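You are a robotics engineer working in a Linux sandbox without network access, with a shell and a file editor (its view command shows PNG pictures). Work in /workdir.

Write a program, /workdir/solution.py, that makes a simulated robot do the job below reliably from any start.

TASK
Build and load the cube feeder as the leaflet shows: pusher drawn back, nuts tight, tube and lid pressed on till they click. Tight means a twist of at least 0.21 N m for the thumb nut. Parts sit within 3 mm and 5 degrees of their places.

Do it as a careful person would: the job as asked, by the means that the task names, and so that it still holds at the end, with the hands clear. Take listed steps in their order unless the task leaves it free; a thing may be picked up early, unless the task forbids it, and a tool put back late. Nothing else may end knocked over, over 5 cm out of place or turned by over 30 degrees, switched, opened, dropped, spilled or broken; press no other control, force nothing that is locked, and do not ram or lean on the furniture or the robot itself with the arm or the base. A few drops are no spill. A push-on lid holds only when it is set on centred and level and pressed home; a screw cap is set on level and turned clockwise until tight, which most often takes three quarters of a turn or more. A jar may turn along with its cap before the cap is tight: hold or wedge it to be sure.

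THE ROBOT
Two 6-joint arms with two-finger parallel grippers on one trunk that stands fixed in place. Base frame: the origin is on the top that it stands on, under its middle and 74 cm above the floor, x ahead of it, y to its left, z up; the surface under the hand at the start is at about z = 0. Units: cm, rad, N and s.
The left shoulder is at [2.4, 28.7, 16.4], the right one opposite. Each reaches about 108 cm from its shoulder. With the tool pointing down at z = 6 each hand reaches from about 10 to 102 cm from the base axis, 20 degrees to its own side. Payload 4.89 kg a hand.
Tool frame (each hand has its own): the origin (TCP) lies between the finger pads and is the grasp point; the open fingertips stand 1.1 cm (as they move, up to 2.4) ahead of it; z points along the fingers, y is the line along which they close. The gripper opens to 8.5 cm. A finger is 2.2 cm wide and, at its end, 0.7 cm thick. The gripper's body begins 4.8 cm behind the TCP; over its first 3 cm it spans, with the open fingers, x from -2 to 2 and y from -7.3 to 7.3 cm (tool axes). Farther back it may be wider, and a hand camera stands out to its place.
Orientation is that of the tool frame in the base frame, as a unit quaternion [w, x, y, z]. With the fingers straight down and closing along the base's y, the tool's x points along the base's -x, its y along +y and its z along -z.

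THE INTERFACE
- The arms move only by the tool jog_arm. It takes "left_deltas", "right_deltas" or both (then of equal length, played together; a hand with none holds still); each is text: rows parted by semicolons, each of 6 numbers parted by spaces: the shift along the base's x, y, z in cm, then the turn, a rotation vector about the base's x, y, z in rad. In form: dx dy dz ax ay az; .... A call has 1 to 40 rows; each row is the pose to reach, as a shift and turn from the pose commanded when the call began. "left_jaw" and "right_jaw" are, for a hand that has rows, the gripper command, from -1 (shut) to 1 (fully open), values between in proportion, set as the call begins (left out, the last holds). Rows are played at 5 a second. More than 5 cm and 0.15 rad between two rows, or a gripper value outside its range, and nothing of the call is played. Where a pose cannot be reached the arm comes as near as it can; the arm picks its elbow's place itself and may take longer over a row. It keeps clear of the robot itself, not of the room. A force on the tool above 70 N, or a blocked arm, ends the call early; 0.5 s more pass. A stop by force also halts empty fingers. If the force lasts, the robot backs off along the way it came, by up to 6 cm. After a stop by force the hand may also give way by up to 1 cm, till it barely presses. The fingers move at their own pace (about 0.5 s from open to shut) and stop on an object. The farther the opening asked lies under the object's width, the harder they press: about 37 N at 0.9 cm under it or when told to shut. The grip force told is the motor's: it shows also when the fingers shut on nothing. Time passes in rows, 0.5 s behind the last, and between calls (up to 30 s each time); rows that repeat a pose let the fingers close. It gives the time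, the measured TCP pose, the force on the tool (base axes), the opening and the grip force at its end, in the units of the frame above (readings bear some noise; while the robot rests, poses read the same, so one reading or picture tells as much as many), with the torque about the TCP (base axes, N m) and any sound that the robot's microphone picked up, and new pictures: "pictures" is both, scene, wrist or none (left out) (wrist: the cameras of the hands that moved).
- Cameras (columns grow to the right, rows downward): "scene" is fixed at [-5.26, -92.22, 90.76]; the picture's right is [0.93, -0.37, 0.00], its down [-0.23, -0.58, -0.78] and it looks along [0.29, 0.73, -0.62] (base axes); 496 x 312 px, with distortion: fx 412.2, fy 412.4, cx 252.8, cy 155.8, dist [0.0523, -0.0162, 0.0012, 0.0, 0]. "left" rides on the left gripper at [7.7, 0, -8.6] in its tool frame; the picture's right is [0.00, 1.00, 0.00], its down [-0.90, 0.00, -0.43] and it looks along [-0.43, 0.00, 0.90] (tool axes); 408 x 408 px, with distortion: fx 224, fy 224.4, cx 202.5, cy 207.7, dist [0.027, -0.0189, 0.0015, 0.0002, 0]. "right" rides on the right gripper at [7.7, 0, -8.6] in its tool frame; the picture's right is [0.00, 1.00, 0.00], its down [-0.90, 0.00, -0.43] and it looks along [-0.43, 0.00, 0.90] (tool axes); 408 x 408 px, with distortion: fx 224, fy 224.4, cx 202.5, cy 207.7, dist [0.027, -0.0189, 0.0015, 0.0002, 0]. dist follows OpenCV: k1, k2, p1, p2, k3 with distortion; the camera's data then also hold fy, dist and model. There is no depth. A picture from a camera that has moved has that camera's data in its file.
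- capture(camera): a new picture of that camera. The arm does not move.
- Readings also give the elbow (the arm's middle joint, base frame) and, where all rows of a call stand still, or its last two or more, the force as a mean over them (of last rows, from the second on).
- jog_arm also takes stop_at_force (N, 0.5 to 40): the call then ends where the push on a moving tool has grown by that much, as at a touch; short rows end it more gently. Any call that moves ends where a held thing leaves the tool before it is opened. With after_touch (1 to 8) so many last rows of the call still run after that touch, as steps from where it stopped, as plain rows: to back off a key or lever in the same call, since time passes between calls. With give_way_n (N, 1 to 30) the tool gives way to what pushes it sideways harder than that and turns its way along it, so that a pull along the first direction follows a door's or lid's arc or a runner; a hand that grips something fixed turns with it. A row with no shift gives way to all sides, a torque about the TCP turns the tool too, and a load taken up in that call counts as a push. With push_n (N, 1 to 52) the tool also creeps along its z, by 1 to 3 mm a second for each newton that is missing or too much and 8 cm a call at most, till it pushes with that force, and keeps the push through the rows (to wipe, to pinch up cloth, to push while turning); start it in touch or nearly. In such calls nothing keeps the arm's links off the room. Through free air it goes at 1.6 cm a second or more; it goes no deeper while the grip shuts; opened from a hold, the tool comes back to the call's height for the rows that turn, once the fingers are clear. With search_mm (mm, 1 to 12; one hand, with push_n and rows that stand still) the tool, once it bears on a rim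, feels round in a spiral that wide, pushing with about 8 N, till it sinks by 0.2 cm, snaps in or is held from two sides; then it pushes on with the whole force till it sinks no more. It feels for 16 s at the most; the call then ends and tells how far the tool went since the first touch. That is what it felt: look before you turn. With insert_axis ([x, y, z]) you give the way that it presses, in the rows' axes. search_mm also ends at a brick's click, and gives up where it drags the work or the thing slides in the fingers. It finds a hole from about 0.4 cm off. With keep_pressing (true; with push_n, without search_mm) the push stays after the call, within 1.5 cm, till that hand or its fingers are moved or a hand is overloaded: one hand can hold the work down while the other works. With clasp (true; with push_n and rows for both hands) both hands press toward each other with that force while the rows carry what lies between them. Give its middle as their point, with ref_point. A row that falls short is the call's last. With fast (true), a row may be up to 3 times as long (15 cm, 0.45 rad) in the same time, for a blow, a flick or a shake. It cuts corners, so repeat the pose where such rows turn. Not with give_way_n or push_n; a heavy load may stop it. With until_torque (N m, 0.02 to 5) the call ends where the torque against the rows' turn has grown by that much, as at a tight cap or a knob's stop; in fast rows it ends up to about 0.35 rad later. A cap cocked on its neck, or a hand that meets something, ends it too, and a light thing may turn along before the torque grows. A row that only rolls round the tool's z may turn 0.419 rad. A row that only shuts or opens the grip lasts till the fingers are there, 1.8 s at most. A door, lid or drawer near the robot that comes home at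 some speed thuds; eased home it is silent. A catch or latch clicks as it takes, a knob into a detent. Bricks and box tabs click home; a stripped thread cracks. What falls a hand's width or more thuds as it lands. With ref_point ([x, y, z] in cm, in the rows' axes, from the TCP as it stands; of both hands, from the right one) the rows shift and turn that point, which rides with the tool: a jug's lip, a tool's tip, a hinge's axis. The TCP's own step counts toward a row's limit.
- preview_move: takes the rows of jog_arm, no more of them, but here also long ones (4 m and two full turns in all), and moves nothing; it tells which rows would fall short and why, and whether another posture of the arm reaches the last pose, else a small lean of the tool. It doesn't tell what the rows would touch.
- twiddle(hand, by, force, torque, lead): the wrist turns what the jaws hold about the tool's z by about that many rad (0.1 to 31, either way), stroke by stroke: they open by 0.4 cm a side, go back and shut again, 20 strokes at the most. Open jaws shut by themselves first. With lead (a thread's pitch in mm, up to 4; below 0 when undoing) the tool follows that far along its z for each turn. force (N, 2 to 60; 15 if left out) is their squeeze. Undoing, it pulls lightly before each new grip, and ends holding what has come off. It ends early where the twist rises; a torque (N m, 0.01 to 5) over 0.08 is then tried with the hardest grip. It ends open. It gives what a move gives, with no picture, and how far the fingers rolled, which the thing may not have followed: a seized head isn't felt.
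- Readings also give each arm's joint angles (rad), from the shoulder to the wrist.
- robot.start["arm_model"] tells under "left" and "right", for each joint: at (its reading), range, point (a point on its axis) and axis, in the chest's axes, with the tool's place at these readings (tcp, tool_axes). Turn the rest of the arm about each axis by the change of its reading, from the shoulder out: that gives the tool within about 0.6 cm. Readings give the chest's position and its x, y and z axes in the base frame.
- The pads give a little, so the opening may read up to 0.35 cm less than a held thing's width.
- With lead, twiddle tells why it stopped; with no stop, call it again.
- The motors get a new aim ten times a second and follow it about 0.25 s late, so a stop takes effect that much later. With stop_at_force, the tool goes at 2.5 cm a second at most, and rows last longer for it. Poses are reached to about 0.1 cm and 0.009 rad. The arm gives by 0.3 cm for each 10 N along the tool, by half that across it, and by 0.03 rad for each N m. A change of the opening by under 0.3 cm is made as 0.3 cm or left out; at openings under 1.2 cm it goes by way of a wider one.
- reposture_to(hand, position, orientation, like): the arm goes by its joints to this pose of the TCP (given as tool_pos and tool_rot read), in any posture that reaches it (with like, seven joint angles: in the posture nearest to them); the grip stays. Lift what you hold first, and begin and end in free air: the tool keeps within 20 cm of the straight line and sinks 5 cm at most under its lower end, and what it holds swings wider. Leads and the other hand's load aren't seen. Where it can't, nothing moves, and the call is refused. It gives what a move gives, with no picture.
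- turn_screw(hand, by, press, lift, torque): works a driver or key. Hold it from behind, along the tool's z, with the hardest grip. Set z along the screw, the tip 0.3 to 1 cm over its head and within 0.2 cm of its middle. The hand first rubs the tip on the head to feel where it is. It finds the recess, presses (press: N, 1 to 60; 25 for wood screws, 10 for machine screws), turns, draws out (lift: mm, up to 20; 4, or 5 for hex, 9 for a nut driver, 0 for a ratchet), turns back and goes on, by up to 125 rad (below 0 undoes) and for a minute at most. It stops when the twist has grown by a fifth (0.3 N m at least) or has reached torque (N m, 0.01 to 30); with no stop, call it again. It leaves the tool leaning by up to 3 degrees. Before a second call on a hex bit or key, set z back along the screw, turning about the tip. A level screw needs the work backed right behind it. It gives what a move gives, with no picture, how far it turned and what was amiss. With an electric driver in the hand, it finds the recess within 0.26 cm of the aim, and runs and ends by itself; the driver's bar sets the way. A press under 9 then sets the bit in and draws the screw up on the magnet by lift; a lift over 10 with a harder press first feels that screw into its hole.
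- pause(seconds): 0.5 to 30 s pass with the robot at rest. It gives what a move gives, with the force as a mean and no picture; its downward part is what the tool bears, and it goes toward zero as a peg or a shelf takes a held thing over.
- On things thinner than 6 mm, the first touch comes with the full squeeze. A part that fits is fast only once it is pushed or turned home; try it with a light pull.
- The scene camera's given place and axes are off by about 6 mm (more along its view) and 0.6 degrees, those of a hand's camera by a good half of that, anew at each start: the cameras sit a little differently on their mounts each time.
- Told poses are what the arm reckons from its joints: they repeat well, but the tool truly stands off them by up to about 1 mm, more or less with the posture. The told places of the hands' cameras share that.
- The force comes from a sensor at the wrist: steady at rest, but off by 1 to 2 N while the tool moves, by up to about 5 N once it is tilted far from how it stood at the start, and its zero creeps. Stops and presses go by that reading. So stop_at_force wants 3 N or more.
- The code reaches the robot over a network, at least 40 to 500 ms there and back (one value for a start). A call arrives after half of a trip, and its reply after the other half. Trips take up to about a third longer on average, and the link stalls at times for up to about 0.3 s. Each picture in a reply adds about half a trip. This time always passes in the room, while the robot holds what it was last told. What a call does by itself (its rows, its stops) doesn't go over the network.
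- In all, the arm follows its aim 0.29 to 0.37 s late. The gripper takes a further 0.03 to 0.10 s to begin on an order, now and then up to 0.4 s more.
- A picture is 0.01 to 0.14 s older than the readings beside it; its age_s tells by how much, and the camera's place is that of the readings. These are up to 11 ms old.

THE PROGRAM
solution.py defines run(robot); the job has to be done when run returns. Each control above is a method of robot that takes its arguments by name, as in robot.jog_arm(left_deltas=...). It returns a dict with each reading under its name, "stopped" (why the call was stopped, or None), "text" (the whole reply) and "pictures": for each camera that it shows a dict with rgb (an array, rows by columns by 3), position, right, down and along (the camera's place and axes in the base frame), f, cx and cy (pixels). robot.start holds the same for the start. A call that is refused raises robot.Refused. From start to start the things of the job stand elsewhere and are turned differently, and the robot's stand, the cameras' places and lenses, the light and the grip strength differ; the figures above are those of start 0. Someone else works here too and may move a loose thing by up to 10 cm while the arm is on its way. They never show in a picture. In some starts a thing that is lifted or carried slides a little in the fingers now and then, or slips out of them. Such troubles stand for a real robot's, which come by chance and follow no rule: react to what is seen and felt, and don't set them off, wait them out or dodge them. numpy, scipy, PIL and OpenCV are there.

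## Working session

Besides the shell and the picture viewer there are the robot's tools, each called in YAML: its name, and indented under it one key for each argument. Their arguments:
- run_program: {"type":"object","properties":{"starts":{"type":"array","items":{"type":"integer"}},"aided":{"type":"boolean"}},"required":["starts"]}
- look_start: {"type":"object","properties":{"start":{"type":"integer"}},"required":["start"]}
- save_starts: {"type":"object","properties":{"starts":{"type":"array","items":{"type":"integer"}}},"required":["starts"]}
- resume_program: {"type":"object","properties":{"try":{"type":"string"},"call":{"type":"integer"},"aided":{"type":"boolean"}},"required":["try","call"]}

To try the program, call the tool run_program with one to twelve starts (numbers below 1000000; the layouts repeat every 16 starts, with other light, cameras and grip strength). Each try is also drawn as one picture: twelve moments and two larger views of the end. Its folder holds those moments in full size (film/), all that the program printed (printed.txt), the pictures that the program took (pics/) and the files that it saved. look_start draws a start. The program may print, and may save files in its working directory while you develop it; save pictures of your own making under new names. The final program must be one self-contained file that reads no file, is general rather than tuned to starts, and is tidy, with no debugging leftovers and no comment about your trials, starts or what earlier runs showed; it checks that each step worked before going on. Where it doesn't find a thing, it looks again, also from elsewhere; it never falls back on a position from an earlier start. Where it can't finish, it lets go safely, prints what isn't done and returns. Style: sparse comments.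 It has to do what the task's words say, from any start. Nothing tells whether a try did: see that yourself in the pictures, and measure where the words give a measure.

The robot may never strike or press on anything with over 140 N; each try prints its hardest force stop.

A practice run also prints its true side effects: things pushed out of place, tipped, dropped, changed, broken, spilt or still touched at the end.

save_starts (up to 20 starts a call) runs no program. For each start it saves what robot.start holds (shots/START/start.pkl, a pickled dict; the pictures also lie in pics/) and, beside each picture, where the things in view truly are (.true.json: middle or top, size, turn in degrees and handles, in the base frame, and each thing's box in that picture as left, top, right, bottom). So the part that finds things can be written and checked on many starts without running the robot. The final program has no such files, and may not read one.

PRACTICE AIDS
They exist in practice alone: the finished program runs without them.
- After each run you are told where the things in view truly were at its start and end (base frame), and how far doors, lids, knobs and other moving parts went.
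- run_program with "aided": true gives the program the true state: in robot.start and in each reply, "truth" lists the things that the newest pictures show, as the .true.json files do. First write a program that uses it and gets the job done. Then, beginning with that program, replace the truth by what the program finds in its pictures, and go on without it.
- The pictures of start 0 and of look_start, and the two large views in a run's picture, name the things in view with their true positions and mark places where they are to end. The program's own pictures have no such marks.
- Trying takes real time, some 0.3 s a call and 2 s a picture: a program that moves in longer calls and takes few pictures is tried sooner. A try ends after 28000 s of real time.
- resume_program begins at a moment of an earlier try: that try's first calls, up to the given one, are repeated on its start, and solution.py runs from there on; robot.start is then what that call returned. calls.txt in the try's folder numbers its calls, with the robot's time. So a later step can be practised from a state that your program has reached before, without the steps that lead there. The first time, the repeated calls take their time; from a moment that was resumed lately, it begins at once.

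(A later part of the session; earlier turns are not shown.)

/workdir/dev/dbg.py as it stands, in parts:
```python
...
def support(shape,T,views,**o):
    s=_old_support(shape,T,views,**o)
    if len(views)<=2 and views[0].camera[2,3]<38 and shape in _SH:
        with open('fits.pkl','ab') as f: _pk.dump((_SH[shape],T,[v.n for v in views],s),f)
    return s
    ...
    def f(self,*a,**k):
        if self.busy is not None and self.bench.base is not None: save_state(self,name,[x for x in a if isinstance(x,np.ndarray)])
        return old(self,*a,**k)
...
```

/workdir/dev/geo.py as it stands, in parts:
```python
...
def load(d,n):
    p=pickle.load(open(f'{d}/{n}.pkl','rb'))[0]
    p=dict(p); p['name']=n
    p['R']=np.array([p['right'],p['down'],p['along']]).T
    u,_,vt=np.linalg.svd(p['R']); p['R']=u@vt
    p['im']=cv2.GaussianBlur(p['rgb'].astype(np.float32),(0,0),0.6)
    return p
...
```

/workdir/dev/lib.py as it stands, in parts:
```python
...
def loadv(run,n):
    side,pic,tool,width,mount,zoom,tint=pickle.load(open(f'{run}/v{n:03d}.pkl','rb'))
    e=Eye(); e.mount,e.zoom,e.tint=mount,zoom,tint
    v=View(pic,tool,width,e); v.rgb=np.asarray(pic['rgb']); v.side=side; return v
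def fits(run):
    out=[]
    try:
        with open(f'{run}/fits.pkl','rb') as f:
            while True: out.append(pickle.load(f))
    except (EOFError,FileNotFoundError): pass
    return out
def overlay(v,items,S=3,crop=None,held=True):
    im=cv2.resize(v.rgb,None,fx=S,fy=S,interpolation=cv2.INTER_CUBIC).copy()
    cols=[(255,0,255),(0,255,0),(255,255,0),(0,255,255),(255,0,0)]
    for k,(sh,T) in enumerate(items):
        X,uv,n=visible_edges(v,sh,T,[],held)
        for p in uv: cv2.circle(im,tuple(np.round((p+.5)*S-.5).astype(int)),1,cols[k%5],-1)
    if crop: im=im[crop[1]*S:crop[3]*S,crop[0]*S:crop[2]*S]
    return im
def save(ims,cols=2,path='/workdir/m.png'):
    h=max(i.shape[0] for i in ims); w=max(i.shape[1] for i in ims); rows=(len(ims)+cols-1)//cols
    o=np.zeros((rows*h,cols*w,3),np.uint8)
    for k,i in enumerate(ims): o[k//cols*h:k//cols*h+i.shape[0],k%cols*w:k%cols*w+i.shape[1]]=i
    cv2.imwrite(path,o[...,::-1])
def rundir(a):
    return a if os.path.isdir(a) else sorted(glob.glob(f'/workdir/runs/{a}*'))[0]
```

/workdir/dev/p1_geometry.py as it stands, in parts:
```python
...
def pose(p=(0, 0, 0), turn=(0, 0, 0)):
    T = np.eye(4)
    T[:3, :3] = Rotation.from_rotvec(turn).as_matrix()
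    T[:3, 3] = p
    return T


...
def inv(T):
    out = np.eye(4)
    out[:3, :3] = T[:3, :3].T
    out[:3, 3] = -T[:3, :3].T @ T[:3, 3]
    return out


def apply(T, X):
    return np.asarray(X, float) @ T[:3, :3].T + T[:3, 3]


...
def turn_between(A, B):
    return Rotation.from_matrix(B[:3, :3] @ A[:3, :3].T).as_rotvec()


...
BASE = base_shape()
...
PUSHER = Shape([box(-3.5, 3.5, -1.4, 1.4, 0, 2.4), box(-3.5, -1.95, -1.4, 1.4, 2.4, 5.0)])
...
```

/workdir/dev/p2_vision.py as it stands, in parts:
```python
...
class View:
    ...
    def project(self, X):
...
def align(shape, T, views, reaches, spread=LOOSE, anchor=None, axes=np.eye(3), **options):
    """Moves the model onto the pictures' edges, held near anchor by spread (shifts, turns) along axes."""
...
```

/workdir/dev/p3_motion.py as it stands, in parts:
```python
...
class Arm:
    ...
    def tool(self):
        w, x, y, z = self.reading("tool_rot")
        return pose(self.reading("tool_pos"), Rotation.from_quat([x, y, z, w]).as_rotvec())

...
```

run_program:
  starts: [3,4,8,11]

```text
start 3: the program ran to its end; ended at 228 s after 102 calls; force stops 0; side effects: feeder pusher is still touched; picture: runs/019_start3/film.png
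truly, at the start (base frame, cm): feeder base middle [42.0, 2.5, 3.8], turned 178.0 degrees; pusher middle [28.4, 2.4, 3.7], turned 87.0 degrees; bridge plate middle [24.0, 22.7, 1.7], turned -40.0 degrees; test cube middle [40.3, -35.8, 1.3], turned 17.0 degrees; test cube middle [51.9, -22.1, 1.3], turned 83.0 degrees; test cube middle [30.4, -32.9, 2.5], turned -43.0 degrees; thumb nut middle [38.5, 14.7, 2.0], turned -72.0 degrees; thumb nut middle [43.9, 24.2, 1.0], turned -16.0 degrees; cube tube middle [34.4, -23.4, 4.5], turned 126.0 degrees; tube lid middle [23.1, -29.1, 2.3], turned -110.0 degrees; feeder leaflet middle [63.0, -5.0, 13.3], turned -90.0 degrees; blue plug middle [50.8, 32.7, 0.7], turned -176.0 degrees; blue plug middle [54.2, 32.7, 0.7], turned -15.0 degrees; green plug middle [47.2, 32.7, 0.7], turned -5.0 degrees; green plug middle [43.8, 32.7, 0.7], turned -64.0 degrees; white plug middle [40.2, 32.7, 0.7], turned -5.0 degrees
truly, at the end (base frame, cm): feeder base middle [42.0, 2.5, 3.8], turned 177.0 degrees; pusher middle [45.0, -13.9, 3.7], turned -61.0 degrees; bridge plate middle [24.0, 22.7, 1.7], turned -40.0 degrees; test cube middle [40.3, -35.8, 1.3], turned 17.0 degrees; test cube middle [51.9, -22.1, 1.3], turned 83.0 degrees; test cube middle [30.4, -32.9, 2.5], turned -43.0 degrees; thumb nut middle [38.5, 14.7, 2.0], turned -72.0 degrees; thumb nut middle [43.9, 24.2, 1.0], turned -16.0 degrees; cube tube middle [34.4, -23.4, 4.5], turned 126.0 degrees; tube lid middle [23.0, -29.1, 2.2], turned -109.0 degrees; feeder kit board middle [37.0, -5.0, 0.6], turned -90.0 degrees; feeder leaflet middle [63.0, -5.0, 13.3], turned -90.0 degrees; white lead middle [38.5, 44.4, 0.2]; green lead middle [45.5, 44.4, 0.2]; red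 lead middle [31.5, 44.5, 0.2]; white plug middle [40.2, 32.7, 0.7], turned -5.0 degrees
[c52] the pusher did not go in
[c82] the pusher did not go in
[c86] the right arm fell short of [ 47.  -14.1   6.7]
[c90] the right arm fell short of [ 46.8 -12.9   6.7]
[c102] the right arm fell short of [ 43.6 -11.8   6.7]

start 4: the program ran to its end; ended at 667 s after 376 calls; force stops 0; side effects: none; picture: runs/019_start4/film.png
truly, at the start (base frame, cm): feeder base middle [37.0, -5.0, 3.8], turned -90.0 degrees; pusher middle [45.5, 13.5, 3.7], turned -26.0 degrees; bridge plate middle [23.6, 18.6, 2.0], turned -80.0 degrees; test cube middle [21.3, -30.6, 1.3], turned 90.0 degrees; test cube middle [45.4, -24.8, 2.5], turned -40.0 degrees; test cube middle [26.3, -9.1, 2.5], turned 137.0 degrees; thumb nut middle [24.7, 5.9, 2.0], turned 166.0 degrees; thumb nut middle [33.7, 23.8, 1.3], turned 4.0 degrees; cube tube middle [49.1, -6.9, 4.5], turned -69.0 degrees; tube lid middle [50.8, -32.6, 2.1], turned -151.0 degrees; feeder leaflet middle [63.3, -6.4, 13.3], turned -91.0 degrees; blue plug middle [54.2, 32.7, 0.7], turned -15.0 degrees; blue plug middle [50.8, 32.7, 0.7], turned -176.0 degrees; green plug middle [47.2, 32.7, 0.7], turned -5.0 degrees; green plug middle [43.8, 32.7, 0.7], turned -64.0 degrees; white plug middle [40.2, 32.7, 0.7], turned -5.0 degrees
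truly, at the end (base frame, cm): feeder base middle [36.9, -4.8, 3.8], turned -90.0 degrees; pusher middle [36.9, -1.0, 4.7], turned -91.0 degrees; bridge plate middle [36.9, -6.0, 5.8], turned -90.0 degrees; test cube middle [36.8, -6.1, 3.5], turned 90.0 degrees; test cube middle [36.9, -6.1, 6.0], turned 0.0 degrees; test cube middle [36.9, -6.0, 8.4], turned 88.0 degrees; thumb nut middle [40.9, -6.1, 6.4], turned 116.0 degrees; thumb nut middle [32.9, -6.0, 6.4], turned -28.0 degrees; cube tube middle [36.9, -6.0, 9.0], turned -90.0 degrees; tube lid middle [36.9, -6.0, 12.8], turned 180.0 degrees; green t-shirt middle [34.0, -59.3, 2.5], its own corners (two of the hem, then the upper outer ends) [[37.8, -60.8, 0.2], [33.7, -55.9, 3.9], [31.8, -48.6, 1.8], [39.2, -69.8, 0.1]], the middle of its top edge [22.1, -54.0, 0.5], 23% lying open; blue lead middle [52.5, 44.5, 0.2]

start 8: the program ran to its end; ended at 1007 s after 450 calls; force stops 0; side effects: none; picture: runs/019_start8/film.png
truly, at the start (base frame, cm): feeder base middle [33.5, 0.4, 3.8], turned -19.0 degrees; pusher middle [32.9, 32.8, 1.4], turned 161.0 degrees; bridge plate middle [45.8, 26.3, 2.1], turned 68.0 degrees; test cube middle [36.5, -26.7, 2.5], turned -135.0 degrees; test cube middle [34.0, -14.5, 2.5], turned -98.0 degrees; test cube middle [49.6, -26.7, 2.5], turned 72.0 degrees; thumb nut middle [23.1, 21.7, 1.3], turned -74.0 degrees; thumb nut middle [45.2, 16.5, 2.0], turned 75.0 degrees; cube tube middle [49.2, -8.2, 4.5], turned -175.0 degrees; tube lid middle [23.2, -21.8, 2.3], turned -59.0 degrees; feeder leaflet middle [63.3, 1.2, 13.3], turned -91.0 degrees; blue plug middle [54.2, 37.7, 0.7], turned -15.0 degrees; blue plug middle [50.8,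 37.7, 0.7], turned -176.0 degrees; green plug middle [47.2, 37.7, 0.7], turned -5.0 degrees; green plug middle [43.8, 37.7, 0.7], turned -64.0 degrees; blue lead middle [52.5, 49.5, 0.2]
truly, at the end (base frame, cm): feeder base middle [33.5, 0.5, 3.8], turned -18.0 degrees; pusher middle [29.8, 1.7, 4.7], turned -18.0 degrees; bridge plate middle [34.6, 0.1, 5.8], turned 162.0 degrees; test cube middle [36.5, -26.7, 2.5], turned -135.0 degrees; test cube middle [34.0, -14.5, 2.5], turned -98.0 degrees; test cube middle [49.6, -26.7, 2.5], turned 72.0 degrees; thumb nut middle [23.1, 21.6, 1.3], turned -75.0 degrees; thumb nut middle [35.8, 3.9, 6.4], turned 40.0 degrees; cube tube middle [49.2, -8.2, 4.5], turned -175.0 degrees; tube lid middle [23.2, -21.8, 2.3], turned -59.0 degrees; white plug middle [40.2, 37.7, 0.7], turned -4.0 degrees; white plug middle [36.8, 37.7, 0.7], turned -167.0 degrees; green plug middle [43.8, 37.7, 0.7], turned -64.0 degrees; white lead middle [38.5, 49.5, 0.2]; red plug middle [33.2, 37.7, 0.7], turned -4.0 degrees; green lead middle [45.5, 49.4, 0.2]
[c240] the second nut is nowhere to be seen
[c275] the second nut is nowhere to be seen
[c450] the second nut is nowhere to be seen

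start 11: the program ran to its end; ended at 896 s after 495 calls; force stops 0; side effects: none; picture: runs/019_start11/film.png
truly, at the start (base frame, cm): feeder base middle [24.2, -2.1, 3.7], turned -170.0 degrees; pusher middle [35.0, 10.0, 3.7], turned 139.0 degrees; bridge plate middle [33.3, 22.9, 2.1], turned 159.0 degrees; test cube middle [40.4, -36.2, 1.3], turned -26.0 degrees; test cube middle [37.7, -16.5, 2.5], turned -175.0 degrees; test cube middle [24.1, -29.8, 2.5], turned 170.0 degrees; thumb nut middle [41.6, 24.0, 1.0], turned 71.0 degrees; thumb nut middle [39.1, 1.8, 2.0], turned -179.0 degrees; cube tube middle [44.7, -4.9, 4.5], turned 82.0 degrees; tube lid middle [38.2, -27.8, 2.5], turned -95.0 degrees; feeder leaflet middle [58.2, -5.1, 13.3], turned -90.0 degrees; blue plug middle [49.2, 32.7, 0.7], turned -15.0 degrees; blue plug middle [45.8, 32.7, 0.7], turned -176.0 degrees; green plug middle [42.2, 32.7, 0.7], turned -5.0 degrees; green plug middle [38.8, 32.7, 0.7], turned -64.0 degrees; blue lead middle [47.5, 44.5, 0.2]
truly, at the end (base frame, cm): feeder base middle [24.2, -1.9, 3.7], turned -171.0 degrees; pusher middle [28.0, -1.3, 4.7], turned -171.0 degrees; bridge plate middle [23.0, -2.2, 5.7], turned -171.0 degrees; test cube middle [22.8, -2.3, 8.3], turned -171.0 degrees; thumb nut middle [22.4, 1.8, 6.3], turned 157.0 degrees; thumb nut middle [23.6, -6.1, 6.3], turned 101.0 degrees; cube tube middle [22.9, -2.2, 8.9], turned 100.0 degrees; tube lid middle [22.9, -2.2, 12.7], turned -80.0 degrees; green lead middle [40.5, 44.4, 0.2]; blue lead middle [47.5, 44.5, 0.2]; green plug middle [38.8, 32.7, 0.7], turned -64.0 degrees; green plug middle [42.2, 32.7, 0.7], turned -5.0 degrees; white plug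 middle [35.2, 32.7, 0.7], turned -5.0 degrees; blue plug middle [45.8, 32.7, 0.7], turned -176.0 degrees; blue plug middle [49.2, 32.7, 0.7], turned -15.0 degrees; green t-shirt middle [29.0, -59.3, 2.5], its own corners (two of the hem, then the upper outer ends) [[32.8, -60.8, 0.2], [28.7, -55.9, 3.9], [26.8, -48.6, 1.8], [34.2, -69.8, 0.1]], the middle of its top edge [17.1, -54.0, 0.5], 23% lying open
[c90] the first nut has moved
[c174] the second nut has slid in the fingers
[c194] the second nut has slid in the fingers
```

```bash
cd /workdir/runs; sed -n '/examined pusher/,$p' 019_start3/log.txt | cut -c1-200 | head -36; echo; grep -h "sighted second nut\|sighted first" 019_start8/log.txt | head -5| cut -c1-150; echo; grep -h "second nut" 019_start11/log.txt | cut -c1-140; grep -h "confirm .* cube\|drawn back\|confirm pusher" 019_*/log.txt | cut -c1-140
```

```text
[c37 v16 99s] examined pusher left 0.88 [28.42  2.47  3.64] [87.   0.7]
[c39 v17 105s] above pusher 0.89 [-0.02  0.04 -0.  ] lean 0 depth 1.0 w 2.8
[c42 v17 110s] gripped pusher 2.8 35.7 [ 0.6 -0.3  1.8]
[c46 v18 122s] in hand pusher 0.47 [-0.   -0.02  0.07] [ 0.   0.5 -0. ] 2.8
[c46 v18 122s] base 0.72 [-0.036 -0.075 -0.   ] 0.3
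[c50 v18 129s] lowered [ 0.04 -0.04  0.93] [ 0.8 -0.2  0.5]
[c51 v18 131s] pressed {} [ 0.05 -0.04  0.89] [ 1.5 -2.7  6.6]
[c52 v18 143s]    > jog_arm stopped in row 5 (left hand): it sank and bears again, or is held from two sides; the commanded pose is now the measured one {'the left tool went since the first touch': [0
[c52 v18 143s] pressed {'search_mm': 3} [ 0.26 -0.17  0.43] [ 0.9 -0.4  1.2]
[c52 v18 143s] TROUBLE the pusher did not go in
[c56 v18 151s] set down pusher [0.05 0.07 0.4 ]
[c61 v19 164s] base 0.78 [ 0.013 -0.041 -0.   ] -1.19
[c65 v21 170s] examined pusher right 0.82 [ 44.51 -13.89   3.7 ] [178.6   0.9]
[c67 v22 173s] above pusher 0.77 [ 0.01  0.01 -0.01] lean 0 depth 1.0 w 2.8
[c70 v22 179s] gripped pusher 2.83 35.6 [0.2 0.5 0.8]
[c73 v23 183s] in hand pusher 0.52 [0.   0.14 0.12] [-0.  -0.2 -0. ] 2.8
[c73 v23 183s] base 0.71 [ 0.037  0.037 -0.001] 0.05
[c80 v23 191s] lowered [0.03 0.04 3.13] [ 0.1  4.7 -1.9]
[c81 v23 193s] pressed {} [0.05 0.01 2.72] [1.5 9.5 2.7]
[c82 v23 197s]    > jog_arm stopped in row 5 (right hand): it sank and bears again, or is held from two sides; the commanded pose is now the measured one {'the right tool went since the first touch': 
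[c82 v23 197s] pressed {'search_mm': 3} [0.11 0.36 2.47] [ 0.5 -0.6  1.1]
[c82 v23 197s] TROUBLE the pusher did not go in
[c86 v23 203s] TROUBLE the right arm fell short of [ 47.  -14.1   6.7]
[c90 v23 209s] TROUBLE the right arm fell short of [ 46.8 -12.9   6.7]
[c94 v23 215s] TROUBLE the right arm fell short of [ 45.9 -12.    6.7]
[c98 v23 221s] TROUBLE the right arm fell short of [ 44.8 -11.6   6.7]
[c102 v23 227s] TROUBLE the right arm fell short of [ 43.6 -11.8   6.7]
[c102 v23 227s] GAVE UP the right arm fell short of [ 43.6 -11.8   6.7]

[c31 v13 66s] sighted first nut [(0.85, [45.3, 16.6, 1.9], 8), (0.53, [22.9, 21.7, 1.5], 136)]
[c31 v13 66s] sighted second nut [(0.53, [22.9, 21.7, 1.5], 136), (0.47, [46.0, 26.7, 1.1], 52)]
[c41 v17 106s] sighted second nut [(0.48, [13.2, -41.4, 1.7], 24), (0.47, [46.1, 26.2, 1.8], 145)]
[c51 v21 131s] sighted second nut [(0.62, [45.3, 26.2, 2.2], 39), (0.28, [49.9, 36.9, 2.0], 53)]
[c92 v32 224s] sighted second nut [(0.37, [45.3, 25.9, 2.7], 98)]

[c32 v13 65s] sighted second nut [(0.74, [41.7, 24.1, 0.7], 5), (0.65, [51.4, -0.1, 1.5], 108)]
[c151 v41 313s] examined second nut left 0.86 [41.58 24.13  1.21] [161.3  23.8]
[c153 v42 318s] above second nut 0.85 [-0.01  0.02 -0.  ] lean 24 depth 0.6 w 2.9
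[c156 v42 324s] gripped second nut 2.88 28.4 [-0.3  0.3 -0.9]
[c159 v42 330s] set down second nut [-0.04  0.01  0.22]
[c165 v44 338s] examined second nut left 0.88 [41.04 19.09  2.1 ] [28.1  1.1]
[c167 v45 341s] above second nut 0.87 [ 0.05 -0.01  0.  ] lean 0 depth 0.4 w 2.9
[c171 v45 347s] gripped second nut 2.88 27.7 [-0.8  0.1 -0.4]
[c174 v46 354s] in hand second nut 0.4 [ 0.    0.01 -0.16] [-0.  -9.1  0. ] 2.88
[c174 v46 354s] TROUBLE the second nut has slid in the fingers
[c178 v46 361s] set down second nut [-0.01  0.03  0.22]
[c186 v49 373s] examined second nut left 0.9 [23.06 12.89  2.15] [99.2  0.5]
[c188 v50 376s] above second nut 0.88 [0.05 0.03 0.  ] lean 0 depth 0.4 w 2.9
[c191 v50 382s] gripped second nut 2.92 27.5 [-0.9  0.3  0.3]
[c194 v51 388s] in hand second nut 0.43 [-0.    0.03 -0.1 ] [-0.  -5.4 -0. ] 2.92
[c194 v51 388s] TROUBLE the second nut has slid in the fingers
[c198 v51 395s] set down second nut [-0.03 -0.02  0.15]
[c206 v54 407s] examined second nut left 0.92 [23.01 12.94  2.12] [-170.8    0.6]
[c208 v55 410s] above second nut 0.88 [ 0.07 -0.02  0.  ] lean 0 depth 0.4 w 2.9
[c212 v55 416s] gripped second nut 2.92 27.7 [-1.1  0.3  0.6]
[c215 v56 422s] in hand second nut 0.39 [ 0.    0.02 -0.15] [ -0. -12.  -0.] 2.92
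[c215 v56 422s] TROUBLE the second nut has slid in the fingers
[c219 v56 430s] set down second nut [-0.02 -0.02  0.27]
[c227 v59 442s] examined second nut left 0.91 [22.96 12.74  2.13] [-77.7   0.8]
[c229 v60 445s] above second nut 0.87 [ 0.06 -0.    0.  ] lean 0 depth 0.4 w 2.9
[c232 v60 450s] gripped second nut 2.92 27.9 [-0.5  0.7  0.4]
[c235 v61 456s] in hand second nut 0.39 [ 0.    0.02 -0.16] [ -0. -12.  -0.] 2.92
[c235 v61 456s] TROUBLE the second nut has slid in the fingers
[c239 v61 464s] set down second nut [-0.02 -0.02  0.29]
[c247 v64 476s] examined second nut left 0.88 [23.1  12.69  2.1 ] [160.9   0.8]
[c249 v65 478s] above second nut 0.86 [ 0.07 -0.01  0.  ] lean 0 depth 0.4 w 2.9
[c253 v65 485s] gripped second nut 2.92 27.9 [-1.2  0.1 -0.3]
[c256 v66 491s] in hand second nut 0.41 [ 0.   -0.02 -0.05] [-0.  -8.7 -0. ] 2.92
[c256 v66 491s] TROUBLE the second nut has slid in the fingers
[c260 v66 498s] set down second nut [-0.02 -0.02  0.15]
[c268 v69 510s] examined second nut left 0.88 [22.97 12.81  2.1 ] [-108.4    1.7]
[c270 v70 513s] above second nut 0.86 [ 0.07 -0.02  0.  ] lean 0 depth 0.4 w 2.9
[c273 v70 518s] gripped second nut 2.92 28.0 [-1.   0.5 -0.1]
[c276 v71 525s] in hand second nut 0.38 [ 0.    0.04 -0.16] [ -0.  -11.4  -0. ] 2.92
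[c276 v71 525s] TROUBLE the second nut has slid in the fingers
[c280 v71 532s] set down second nut [-0.02  0.04  0.27]
[c288 v74 544s] examined second nut left 0.9 [22.99 12.76  2.12] [-18.8   0.5]
[c290 v75 547s] above second nut 0.87 [ 0.07 -0.    0.  ] lean 0 depth 0.4 w 2.9
[c293 v75 552s] gripped second nut 2.92 27.6 [-0.7  0.6  0.3]
[c296 v76 558s] in hand second nut 0.48 [-0.    0.01 -0.11] [-0.  -3.6  0. ] 2.92
[c353 v78 671s] confirm second nut 0.88 [ 0.01 -0.02  0.09] [ 0.5 -2.7]
[c353 v78 671s] tracked second nut 0.8 [-0.    0.03  0.  ] -4.0
[c53 v18 131s] drawn back [-3.86 -0.03  1.1 ] [-1.  -0.2 -0.7]
[c59 v20 138s] confirm pusher 0.79 [ 0.06  0.01 -0.03] [0.5 0.3]
[c403 v92 753s] confirm red cube 0.71 [[0.65, -0.34], [0.42, 1.77], [0.43, 1.89], [0.61, 3.41]]
[c427 v99 784s] confirm yellow cube 1.0 [[0.64, 0.16], [0.52, 1.55], [0.52, 1.98], [0.52, 3.84]]
[c467 v109 848s] confirm green cube 0.99 [[0.53, 0.47], [0.51, 1.11], [0.61, 2.45], [0.52, 2.74]]
[c56 v18 122s] drawn back [-3.98 -0.01  1.15] [ 0.5 -0.9 -0.2]
[c62 v20 130s] confirm pusher 0.76 [ 0.06 -0.01 -0.05] [ 0.2 -0.6]
[c287 v64 541s] confirm red cube 0.66 [[0.55, 0.9], [0.58, 1.85], [0.58, 2.78], [0.59, 3.29]]
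[c310 v71 570s] confirm yellow cube 1.0 [[0.83, 0.03], [0.62, 1.43], [0.6, 1.77], [0.6, 3.74]]
[c332 v78 600s] confirm green cube 1.0 [[0.61, 0.16], [0.58, 0.9], [0.55, 2.38], [0.54, 3.75]]
[c84 v29 209s] drawn back [-3.89 -0.02  1.06] [ 0.9 -0.1  0.6]
[c90 v31 221s] confirm pusher 0.75 [ 0.04 -0.05 -0.01] [0.4 0.3]
```

```bash
cd /workdir/dev; cat > tc.py <<'E'
from lib import *
ims=[]
for r,n,kind in (('019_start3',18,'PUSHER'),('019_start3',23,'PUSHER'),('019_start11',56,'NUT')):
    r=rundir(r); v=loadv(r,n); T=[f for f in fits(r) if f[0]==kind and n in f[2]][-1][1]; B=[f for f in fits(r) if f[0]=='BASE' and n in f[2]]
    c=v.project(apply(T,globals()[kind].middle))[0].astype(int)
    ims.append(overlay(v,[(globals()[kind],T)]+[(BASE,b[1]) for b in B[-1:]],2,(c[0]-100,c[1]-120,c[0]+100,c[1]+80)))
r=rundir('019_start8')
for n in (0,14,15):
    v=loadv(r,n); c=v.project((23.1,21.7,1.3))[0].astype(int); print(n,c)
    c=np.clip(c,25,380)
    a=overlay(v,[],4,(c[0]-25,c[1]-25,c[0]+25,c[1]+25)); m=cv2.resize((v.masks['dark']*255).astype(np.uint8)[c[1]-25:c[1]+25,c[0]-25:c[0]+25],None,fx=4,fy=4)
    ims.append(np.hstack([a,np.dstack([m]*3)]))
save(ims,3)
E
python3 tc.py
```

```text
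0 [187  71]
14 [188  67]
15 [315  69]
```

View /workdir/m.png

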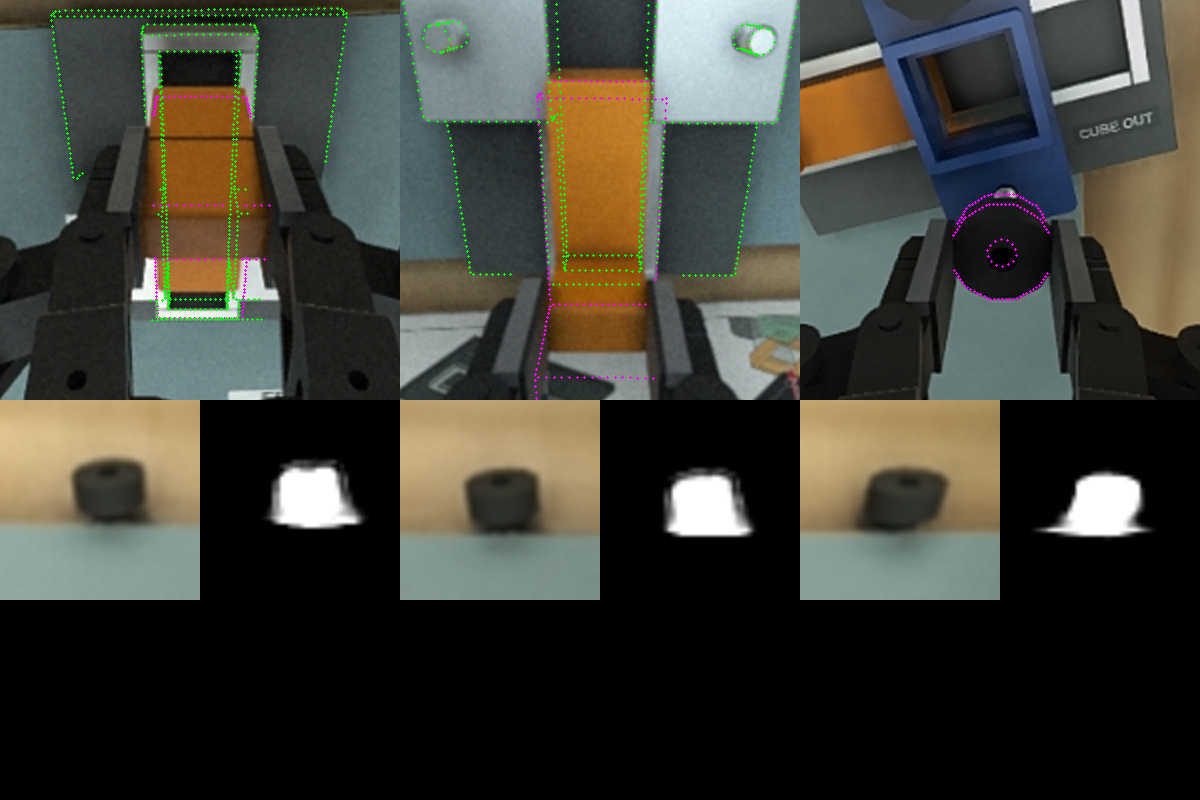

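```bash
cd /workdir/dev; cat > thand.py <<'E'
from lib import *
np.set_printoptions(suppress=True,linewidth=200)
r=rundir('019_start3'); ims=[]
for n,c in ((18,43),(23,71)):
    st=pickle.load(open([f for f in glob.glob(r+'/c*.state') if int(f.split('/c')[-1][:-6])==c][0],'rb'))
    a=st['arms'][st['busy']]; grip=a['grip']; v=loadv(r,n); ax=v.tool[:3,:3]; res=[]
    for pitch in range(-40,41,8):
        for x in (-.7,0,.7):
            for z in (0,.7,1.4):
                E=v.tool@pose((x,0,z+1.8),(0,np.radians(pitch),0))@pose((0,0,-1.8))@grip
                T=align(PUSHER,E,[v],(8,6,4,3,2,1.5),(1,0.02,1,1e-3,0.3,1e-3),axes=ax,anchor=E,held=True)
                res.append((support(PUSHER,T,[v],held=True),T))
    res.sort(key=lambda r:-r[0])
    for s,T in res[:3]:
        D=inv(v.tool)@T@inv(grip); print(n,round(s,2),'pad point moves',(apply(D,(0,0,1.8))-(0,0,1.8)).round(2),np.degrees(turn_between(np.eye(4),D)).round(1))
    ims.append(overlay(v,[(PUSHER,res[0][1])],2,(100,120,300,340)))
save(ims,2)
E
python3 thand.py; sed -n 42,47p ../runs/019_start3/calls.txt
```

```text
18 0.84 pad point moves [ 0.06 -0.05  0.26] [ 0.  8. -0.]
18 0.84 pad point moves [ 0.06 -0.05  0.26] [ 0.   7.9 -0. ]
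18 0.84 pad point moves [ 0.05 -0.05  0.26] [ 0.  8. -0.]
23 0.62 pad point moves [ 0.38 -0.07  1.24] [ 0.  -7.7 -0. ]
23 0.62 pad point moves [ 0.27 -0.02  1.99] [ 0.  -7.4 -0. ]
23 0.62 pad point moves [ 0.27 -0.02  1.99] [ 0.  -7.4 -0. ]
42 110.9 s jog_arm
43 112.4 s jog_arm
44 121.6 s jog_arm
45 122.8 s jog_arm
46 123.1 s capture
47 124.3 s jog_arm
```

View /workdir/m.png

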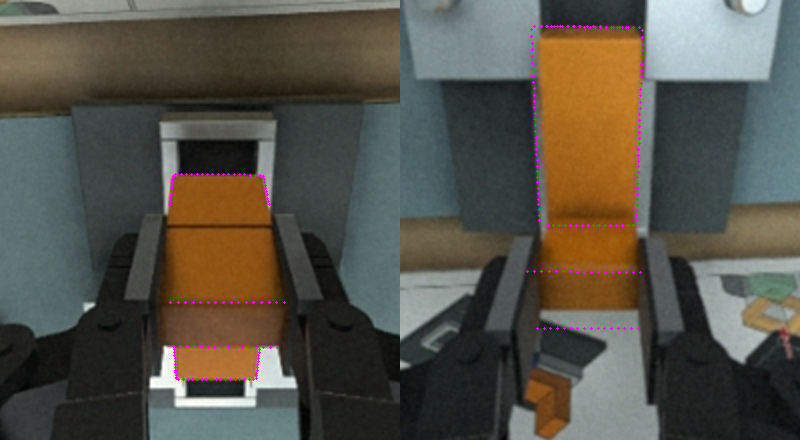

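```bash
cd /workdir/dev; wc -l *.py; cat mk.sh; cat p1_geometry.py
```

```text
    28 base.py
    46 colstat.py
    51 dbg.py
    95 dims.py
    16 e1.py
    41 e2.py
    24 e3.py
    25 e4.py
    14 e5.py
     5 ed.py
    16 fit_base.py
    22 fit_fing.py
    27 fit_parts.py
   118 geo.py
    28 lib.py
    15 mont.py
     1 nodbg.py
   305 p1_geometry.py
   418 p2_vision.py
   347 p3_motion.py
   738 p4_task.py
    14 sv.py
    11 t1.py
     7 t2.py
    13 t3.py
    19 t4.py
    20 t5.py
    21 t6.py
    25 t7.py
    12 t8.py
     7 tb.py
    13 tc.py
    12 tcal.py
    18 tcube.py
    17 th.py
    17 thand.py
    19 tl.py
     4 tred.py
     7 truth.py
    31 tsurvey.py
     9 v1.py
     3 x1.py
    29 x2.py
  2708 total
#!/bin/bash
# mk.sh [extra files]: build a dev solution
cd /workdir/dev; cat p1_geometry.py p2_vision.py p3_motion.py p4_task.py "$@" > ../solution.py; python3 -m py_compile ../solution.py
"""Builds and loads the cube feeder.

Every part is found in the hand cameras by fitting its 3-D model to the picture.
Poses are 4 x 4 matrices in the base frame; lengths are in cm, angles in rad.
"""
import contextlib
import functools
import itertools

import cv2
import numpy as np
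from scipy.spatial.transform import Rotation

PI = np.pi
UP = np.array([0.0, 0.0, 1.0])
BOARD_TOP = 1.2
BOARD_SIZE = (26.0, 56.0)


# ---------------------------------------------------------------- geometry

def pose(p=(0, 0, 0), turn=(0, 0, 0)):
    T = np.eye(4)
    T[:3, :3] = Rotation.from_rotvec(turn).as_matrix()
    T[:3, 3] = p
    return T


def rot_x(a):
    return pose(turn=(a, 0, 0))


def rot_y(a):
    return pose(turn=(0, a, 0))


def rot_z(a):
    return pose(turn=(0, 0, a))


def inv(T):
    out = np.eye(4)
    out[:3, :3] = T[:3, :3].T
    out[:3, 3] = -T[:3, :3].T @ T[:3, 3]
    return out


def apply(T, X):
    return np.asarray(X, float) @ T[:3, :3].T + T[:3, 3]


def placed(T, p):
    out = T.copy()
    out[:3, 3] = p
    return out


def shifted(T, d):
    return placed(T, T[:3, 3] + d)


def turn_between(A, B):
    return Rotation.from_matrix(B[:3, :3] @ A[:3, :3].T).as_rotvec()


def blend(A, B, s):
    return placed(pose(turn=s * turn_between(A, B)) @ A, (1 - s) * A[:3, 3] + s * B[:3, 3])


def norm(v):
    return float(np.linalg.norm(v))


def wrap(a, period=2 * PI):
    return (a + period / 2) % period - period / 2


def yaw_of(T):
    return float(np.arctan2(T[1, 0] - T[0, 1], T[0, 0] + T[1, 1]))


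def tilt_of(T):
    return float(np.arccos(np.clip(T[2, 2], -1, 1)))


DOWN = rot_y(PI)


def polygon(x, y, r, n):
    a = np.arange(n) * 2 * PI / n
    return np.c_[x + r * np.cos(a), y + r * np.sin(a)]


class Solid:
    """A convex outline drawn up from z0 to z1."""

    def __init__(self, outline, z0, z1):
        self.outline, self.z0, self.z1 = outline, z0, z1
        n = len(outline)
        e = np.roll(outline, -1, 0) - outline
        side = np.c_[e[:, 1], -e[:, 0]] / np.linalg.norm(e, axis=1)[:, None]
        self.normals = np.r_[np.c_[side, np.zeros(n)], [UP, -UP]]
        self.offsets = np.r_[(side * outline).sum(1), z1, -z0]
        self.corners = np.r_[np.c_[outline, np.full(n, z0)], np.c_[outline, np.full(n, z1)]]

    def distance(self, X):
        return (X @ self.normals.T - self.offsets).max(1)

    def hull(self, step=1.0):
        ring = np.vstack([np.linspace(a, b, int(norm(b - a) / step) + 1, endpoint=False)
                          for a, b in zip(self.outline, np.roll(self.outline, -1, 0))])
        layers = [(ring, z) for z in np.linspace(self.z0, self.z1, int((self.z1 - self.z0) / step) + 2)]
        layers.append(((ring[::2] + ring.mean(0)) / 2, self.z0))
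        return np.vstack([np.c_[xy, np.full(len(xy), z)] for xy, z in layers])

    def blocks(self, X, eye, grow):
        a = self.offsets + grow - X @ self.normals.T
        b = (eye - X) @ self.normals.T
        t = a / np.where(np.abs(b) < 1e-9, 1e-9, b)
        leave = np.where(b > -1e-9, t, 1.0).min(1)
        enter = np.where(b <= -1e-9, t, 0.0).max(1)
        return leave > enter


def box(x0, x1, y0, y1, z0, z1):
    y0, y1 = sorted((y0, y1))
    return Solid(np.array([[x0, y0], [x1, y0], [x1, y1], [x0, y1]], float), z0, z1)


def frame(ax, ay, inner, z0, z1):
    return [box(-ax, ax, inner, ay, z0, z1), box(-ax, ax, -ay, -inner, z0, z1),
            box(inner, ax, -inner, inner, z0, z1), box(-ax, -inner, -inner, inner, z0, z1)]


class Shape:
    """Solids with points along their edges. Lines are drawn on top; clear solids hide nothing."""

    def __init__(self, solids, lines=(), clear=(), step=0.16):
        self.solids, self.all_solids = solids, list(solids) + list(clear)
        self.corners = np.vstack([s.corners for s in self.all_solids])
        self.hull = np.vstack([s.hull() for s in self.all_solids])
        self.centre = np.vstack([s.corners for s in solids]).mean(0)
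        self.middle = (self.corners.min(0) + self.corners.max(0)) / 2
        self.radius = np.linalg.norm(self.corners - self.middle, axis=1).max()
        edges = []
        for s in solids:
            n = len(s.outline)
            for i in range(n):
                a, b = s.corners[[i, n + i]], s.corners[[(i + 1) % n, n + (i + 1) % n]]
                edges += [(a[0], b[0], 0), (a[1], b[1], 0), (a[0], a[1], int(n > 4))]
        for loop in lines:
            edges += [(a, b, 2) for a, b in zip(loop, np.roll(loop, -1, 0))]
        points, tangents, kinds = [], [], []
        for a, b, kind in edges:
            n = max(1, int(norm(b - a) / step))
            points.append(a + np.outer((np.arange(n) + 0.5) / n, b - a))
            tangents.append(np.tile((b - a) / norm(b - a), (n, 1)))
            kinds.append(np.full(n, kind))
        P, T, kind = np.vstack(points), np.vstack(tangents), np.concatenate(kinds)
        u = np.cross(T, UP)
        u[np.linalg.norm(u, axis=1) < 0.1] = (1, 0, 0)
        v = np.cross(T, u)
        filled = sum((self.distance(P + 0.02 * (np.cos(a) * u + np.sin(a) * v), True) < 0).astype(int)
                     for a in (np.arange(8) + 0.5) * PI / 4)
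        keep = (kind > 0) | ((filled != 4) & (filled < 8))
        self.points, self.tangents, self.smooth = P[keep], T[keep], kind[keep] == 1

    def distance(self, X, opaque=False):
        return np.min([s.distance(X) for s in (self.solids if opaque else self.all_solids)], axis=0)

    def blocks(self, X, eye, grow=-0.012):
        return np.any([s.blocks(X, eye, grow) for s in self.solids], axis=0)


def circle(x, y, r, z):
    return np.c_[polygon(x, y, r, 14), np.full(14, z)]


def square(a, z):
    return np.array([[-a, -a, z], [a, -a, z], [a, a, z], [-a, a, z]])


# ---------------------------------------------------------------- the kit

CHUTE_X, STUD_Y, STUD_TOP = 1.2, 4.0, 5.25
FLOOR, BLOCK_TOP, DECK, SOCKET_TOP = 1.0, 3.7, 4.5, 5.5
TUBE_HEIGHT, CUBE_SIZE = 6.6, 2.5


def base_shape():
    solids = [box(-8.4, 8.4, -5.6, 5.6, 0.2, FLOOR), box(-8.06, -7.42, -2.1, 2.1, FLOOR, 2.2),
              box(6.86, 7.5, -2.1, 2.1, FLOOR, 1.6)]
    for s in (1, -1):
        solids += [box(-1.2, 3.6, 1.5 * s, 5.3 * s, FLOOR, BLOCK_TOP),
                   box(-7.42, -1.2, 1.5 * s, 2.1 * s, FLOOR, 2.2),
                   box(3.6, 6.86, 1.5 * s, 2.1 * s, FLOOR, 1.6),
                   Solid(polygon(CHUTE_X, STUD_Y * s, 0.33, 10), BLOCK_TOP, STUD_TOP)]
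    return Shape(solids, step=0.25)


def cube_shape():
    h = CUBE_SIZE / 2
    a = h - 0.045  # the rounded edges show a little inside the faces
    holes = [np.roll(circle(0, 0, 0.35, s * h), k, 1) + (0, 0, h) for s in (1, -1) for k in range(3)]
    return Shape([box(-a, a, -a, a, h - a, h + a)], holes, step=0.12)


BASE = base_shape()
CUBE = cube_shape()
PUSHER = Shape([box(-3.5, 3.5, -1.4, 1.4, 0, 2.4), box(-3.5, -1.95, -1.4, 1.4, 2.4, 5.0)])
BRIDGE = Shape(frame(2.4, 5.3, 1.44, 0, 0.8) + frame(2.1, 2.1, 1.71, 0.8, 1.8),
               [circle(0, s * STUD_Y, 0.45, z) for s in (1, -1) for z in (0, 0.8)])
NUT = Shape([Solid(polygon(0, 0, 1.5, 12), 0.5, 1.5), Solid(polygon(0, 0, 0.84, 16), 0, 0.5)],
            [circle(0, 0, 0.42, z) for z in (0, 1.5)], step=0.1)
TUBE = Shape(frame(2.0, 2.0, 1.65, 5.6, TUBE_HEIGHT), clear=[box(-1.66, 1.66, -1.66, 1.66, 0, 5.6)], step=0.12)
LID = Shape([box(-2.35, 2.35, -2.35, 2.35, 0, 1.1), Solid(polygon(0, 0, 0.92, 24), 1.1, 2.6)], step=0.12)


def spins(n):
    return [rot_z(2 * PI * k / n) for k in range(n)]


def about_middle(shape, turns):
    return [pose(shape.middle) @ R @ pose(-shape.middle) for R in turns]


class Part:
    """A loose part. Its rests are the ways in which it may lie, each with the step and span of its turn."""

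    def __init__(self, name, shape, colour, symmetries, rests):
        self.name, self.shape, self.colour = name, shape, colour
        self.symmetries = about_middle(shape, symmetries)
        self.rests = [rot_z(np.radians(a)) @ R for R, step, span in rests for a in np.arange(0, span, step)]
        self.pose = self.last_seen = None
        self.fitted = self.sought = False
        self.false_alarms = []

    @property
    def middle(self):
        return apply(self.pose, self.shape.middle)

    def most_upright(self, T):
        return max((T @ S for S in self.symmetries), key=lambda P: round(P[2, 2], 3))


def kit_parts():
    level, side, over = np.eye(4), rot_x(PI / 2), rot_x(PI)
    cube_faces = [level, over, side, rot_x(-PI / 2), rot_y(PI / 2), rot_y(-PI / 2)]
    parts = [
        Part("pusher", PUSHER, "orange", spins(1),
             [(R, 12, 360) for R in (level, side, rot_x(-PI / 2), rot_y(-PI / 2), rot_y(PI / 2), rot_y(PI + 0.45))]),
        Part("bridge", BRIDGE, "blue", spins(2),
             [(level, 10, 180), (over, 10, 180), (side, 15, 360), (rot_y(PI / 2), 12, 360), (rot_x(PI + 0.3), 12, 360)]),
        Part("tube", TUBE, "orange", spins(4), [(level, 10, 90), (over, 10, 90), (rot_x(PI / 2 - 0.06), 12, 360)]),
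        Part("lid", LID, "dark", spins(4), [(level, 10, 90), (over, 10, 90), (side, 20, 360), (rot_x(2.3), 20, 360)])]
    for name in ("first nut", "second nut"):
        parts.append(Part(name, NUT, "dark", spins(12),
                          [(level, 10, 30), (over, 10, 30)] + [(rot_x(a), 30, 360) for a in (0.55, 1.0, PI / 2, 2.3)]))
    for colour in ("red", "yellow", "green"):
        parts.append(Part(colour + " cube", CUBE, colour, [F @ S for F in cube_faces for S in spins(4)],
                          [(level, 10, 90), (rot_x(0.5), 20, 360)]))
    return {part.name: part for part in parts}


# ---------------------------------------------------------------- the gripper

FULL_OPEN = 8.5
CAMERA = pose((7.7, 0, -8.6)) @ rot_y(-0.4445) @ rot_z(PI / 2)


def reach_of(width):
    """How far the fingertips stand ahead of the TCP at this opening."""
    return np.sqrt(5.7 ** 2 - (width / 2 - 0.6) ** 2) - 3.33


def finger_solids(width):
    y, tip = width / 2, reach_of(width)
    out = []
    for s in (1, -1):
        out += [box(-1.1, 1.1, s * y, s * (y + 0.75), tip - 3.75, tip),
                box(-0.75, 0.75, s * (y + 0.7), s * (y + 1.45), tip - 4.5, tip - 1.2),
                box(-1.9, 1.9, s * y, s * (y + 2.0), tip - 6.5, tip - 3.9),
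                box(-1.4, 1.4, s * (y + 1.5), s * (y + 3.2), tip - 7.0, tip - 4.9)]
    return out


def skin(solid, step):
    low, high = solid.corners.min(0), solid.corners.max(0)
    axes = [np.linspace(a, b, int(np.ceil((b - a) / step)) + 1) for a, b in zip(low, high)]
    X = np.array(list(itertools.product(*axes)))
    return X[np.abs(solid.distance(X)) < 1e-6]


def ring_points(r, heights):
    return np.vstack([np.c_[polygon(0, 0, r, 12), np.full(12, z)] for z in heights])


HAND_BODY = np.vstack([skin(box(-2, 2, -7.3, 7.3, -9, -4.8), 2.0), skin(box(2, 10.5, -3, 3, -13, -7.2), 2.0),
                       ring_points(4.3, (-8, -11, -14, -17)), ring_points(6.0, (-20, -24, -28))])


@functools.lru_cache(64)
def hand_points(width):
    steps = (0.55, 1.1, 1.5, 2.0) * 2
    return np.vstack([skin(s, step) for s, step in zip(finger_solids(width), steps)] + [HAND_BODY])
```

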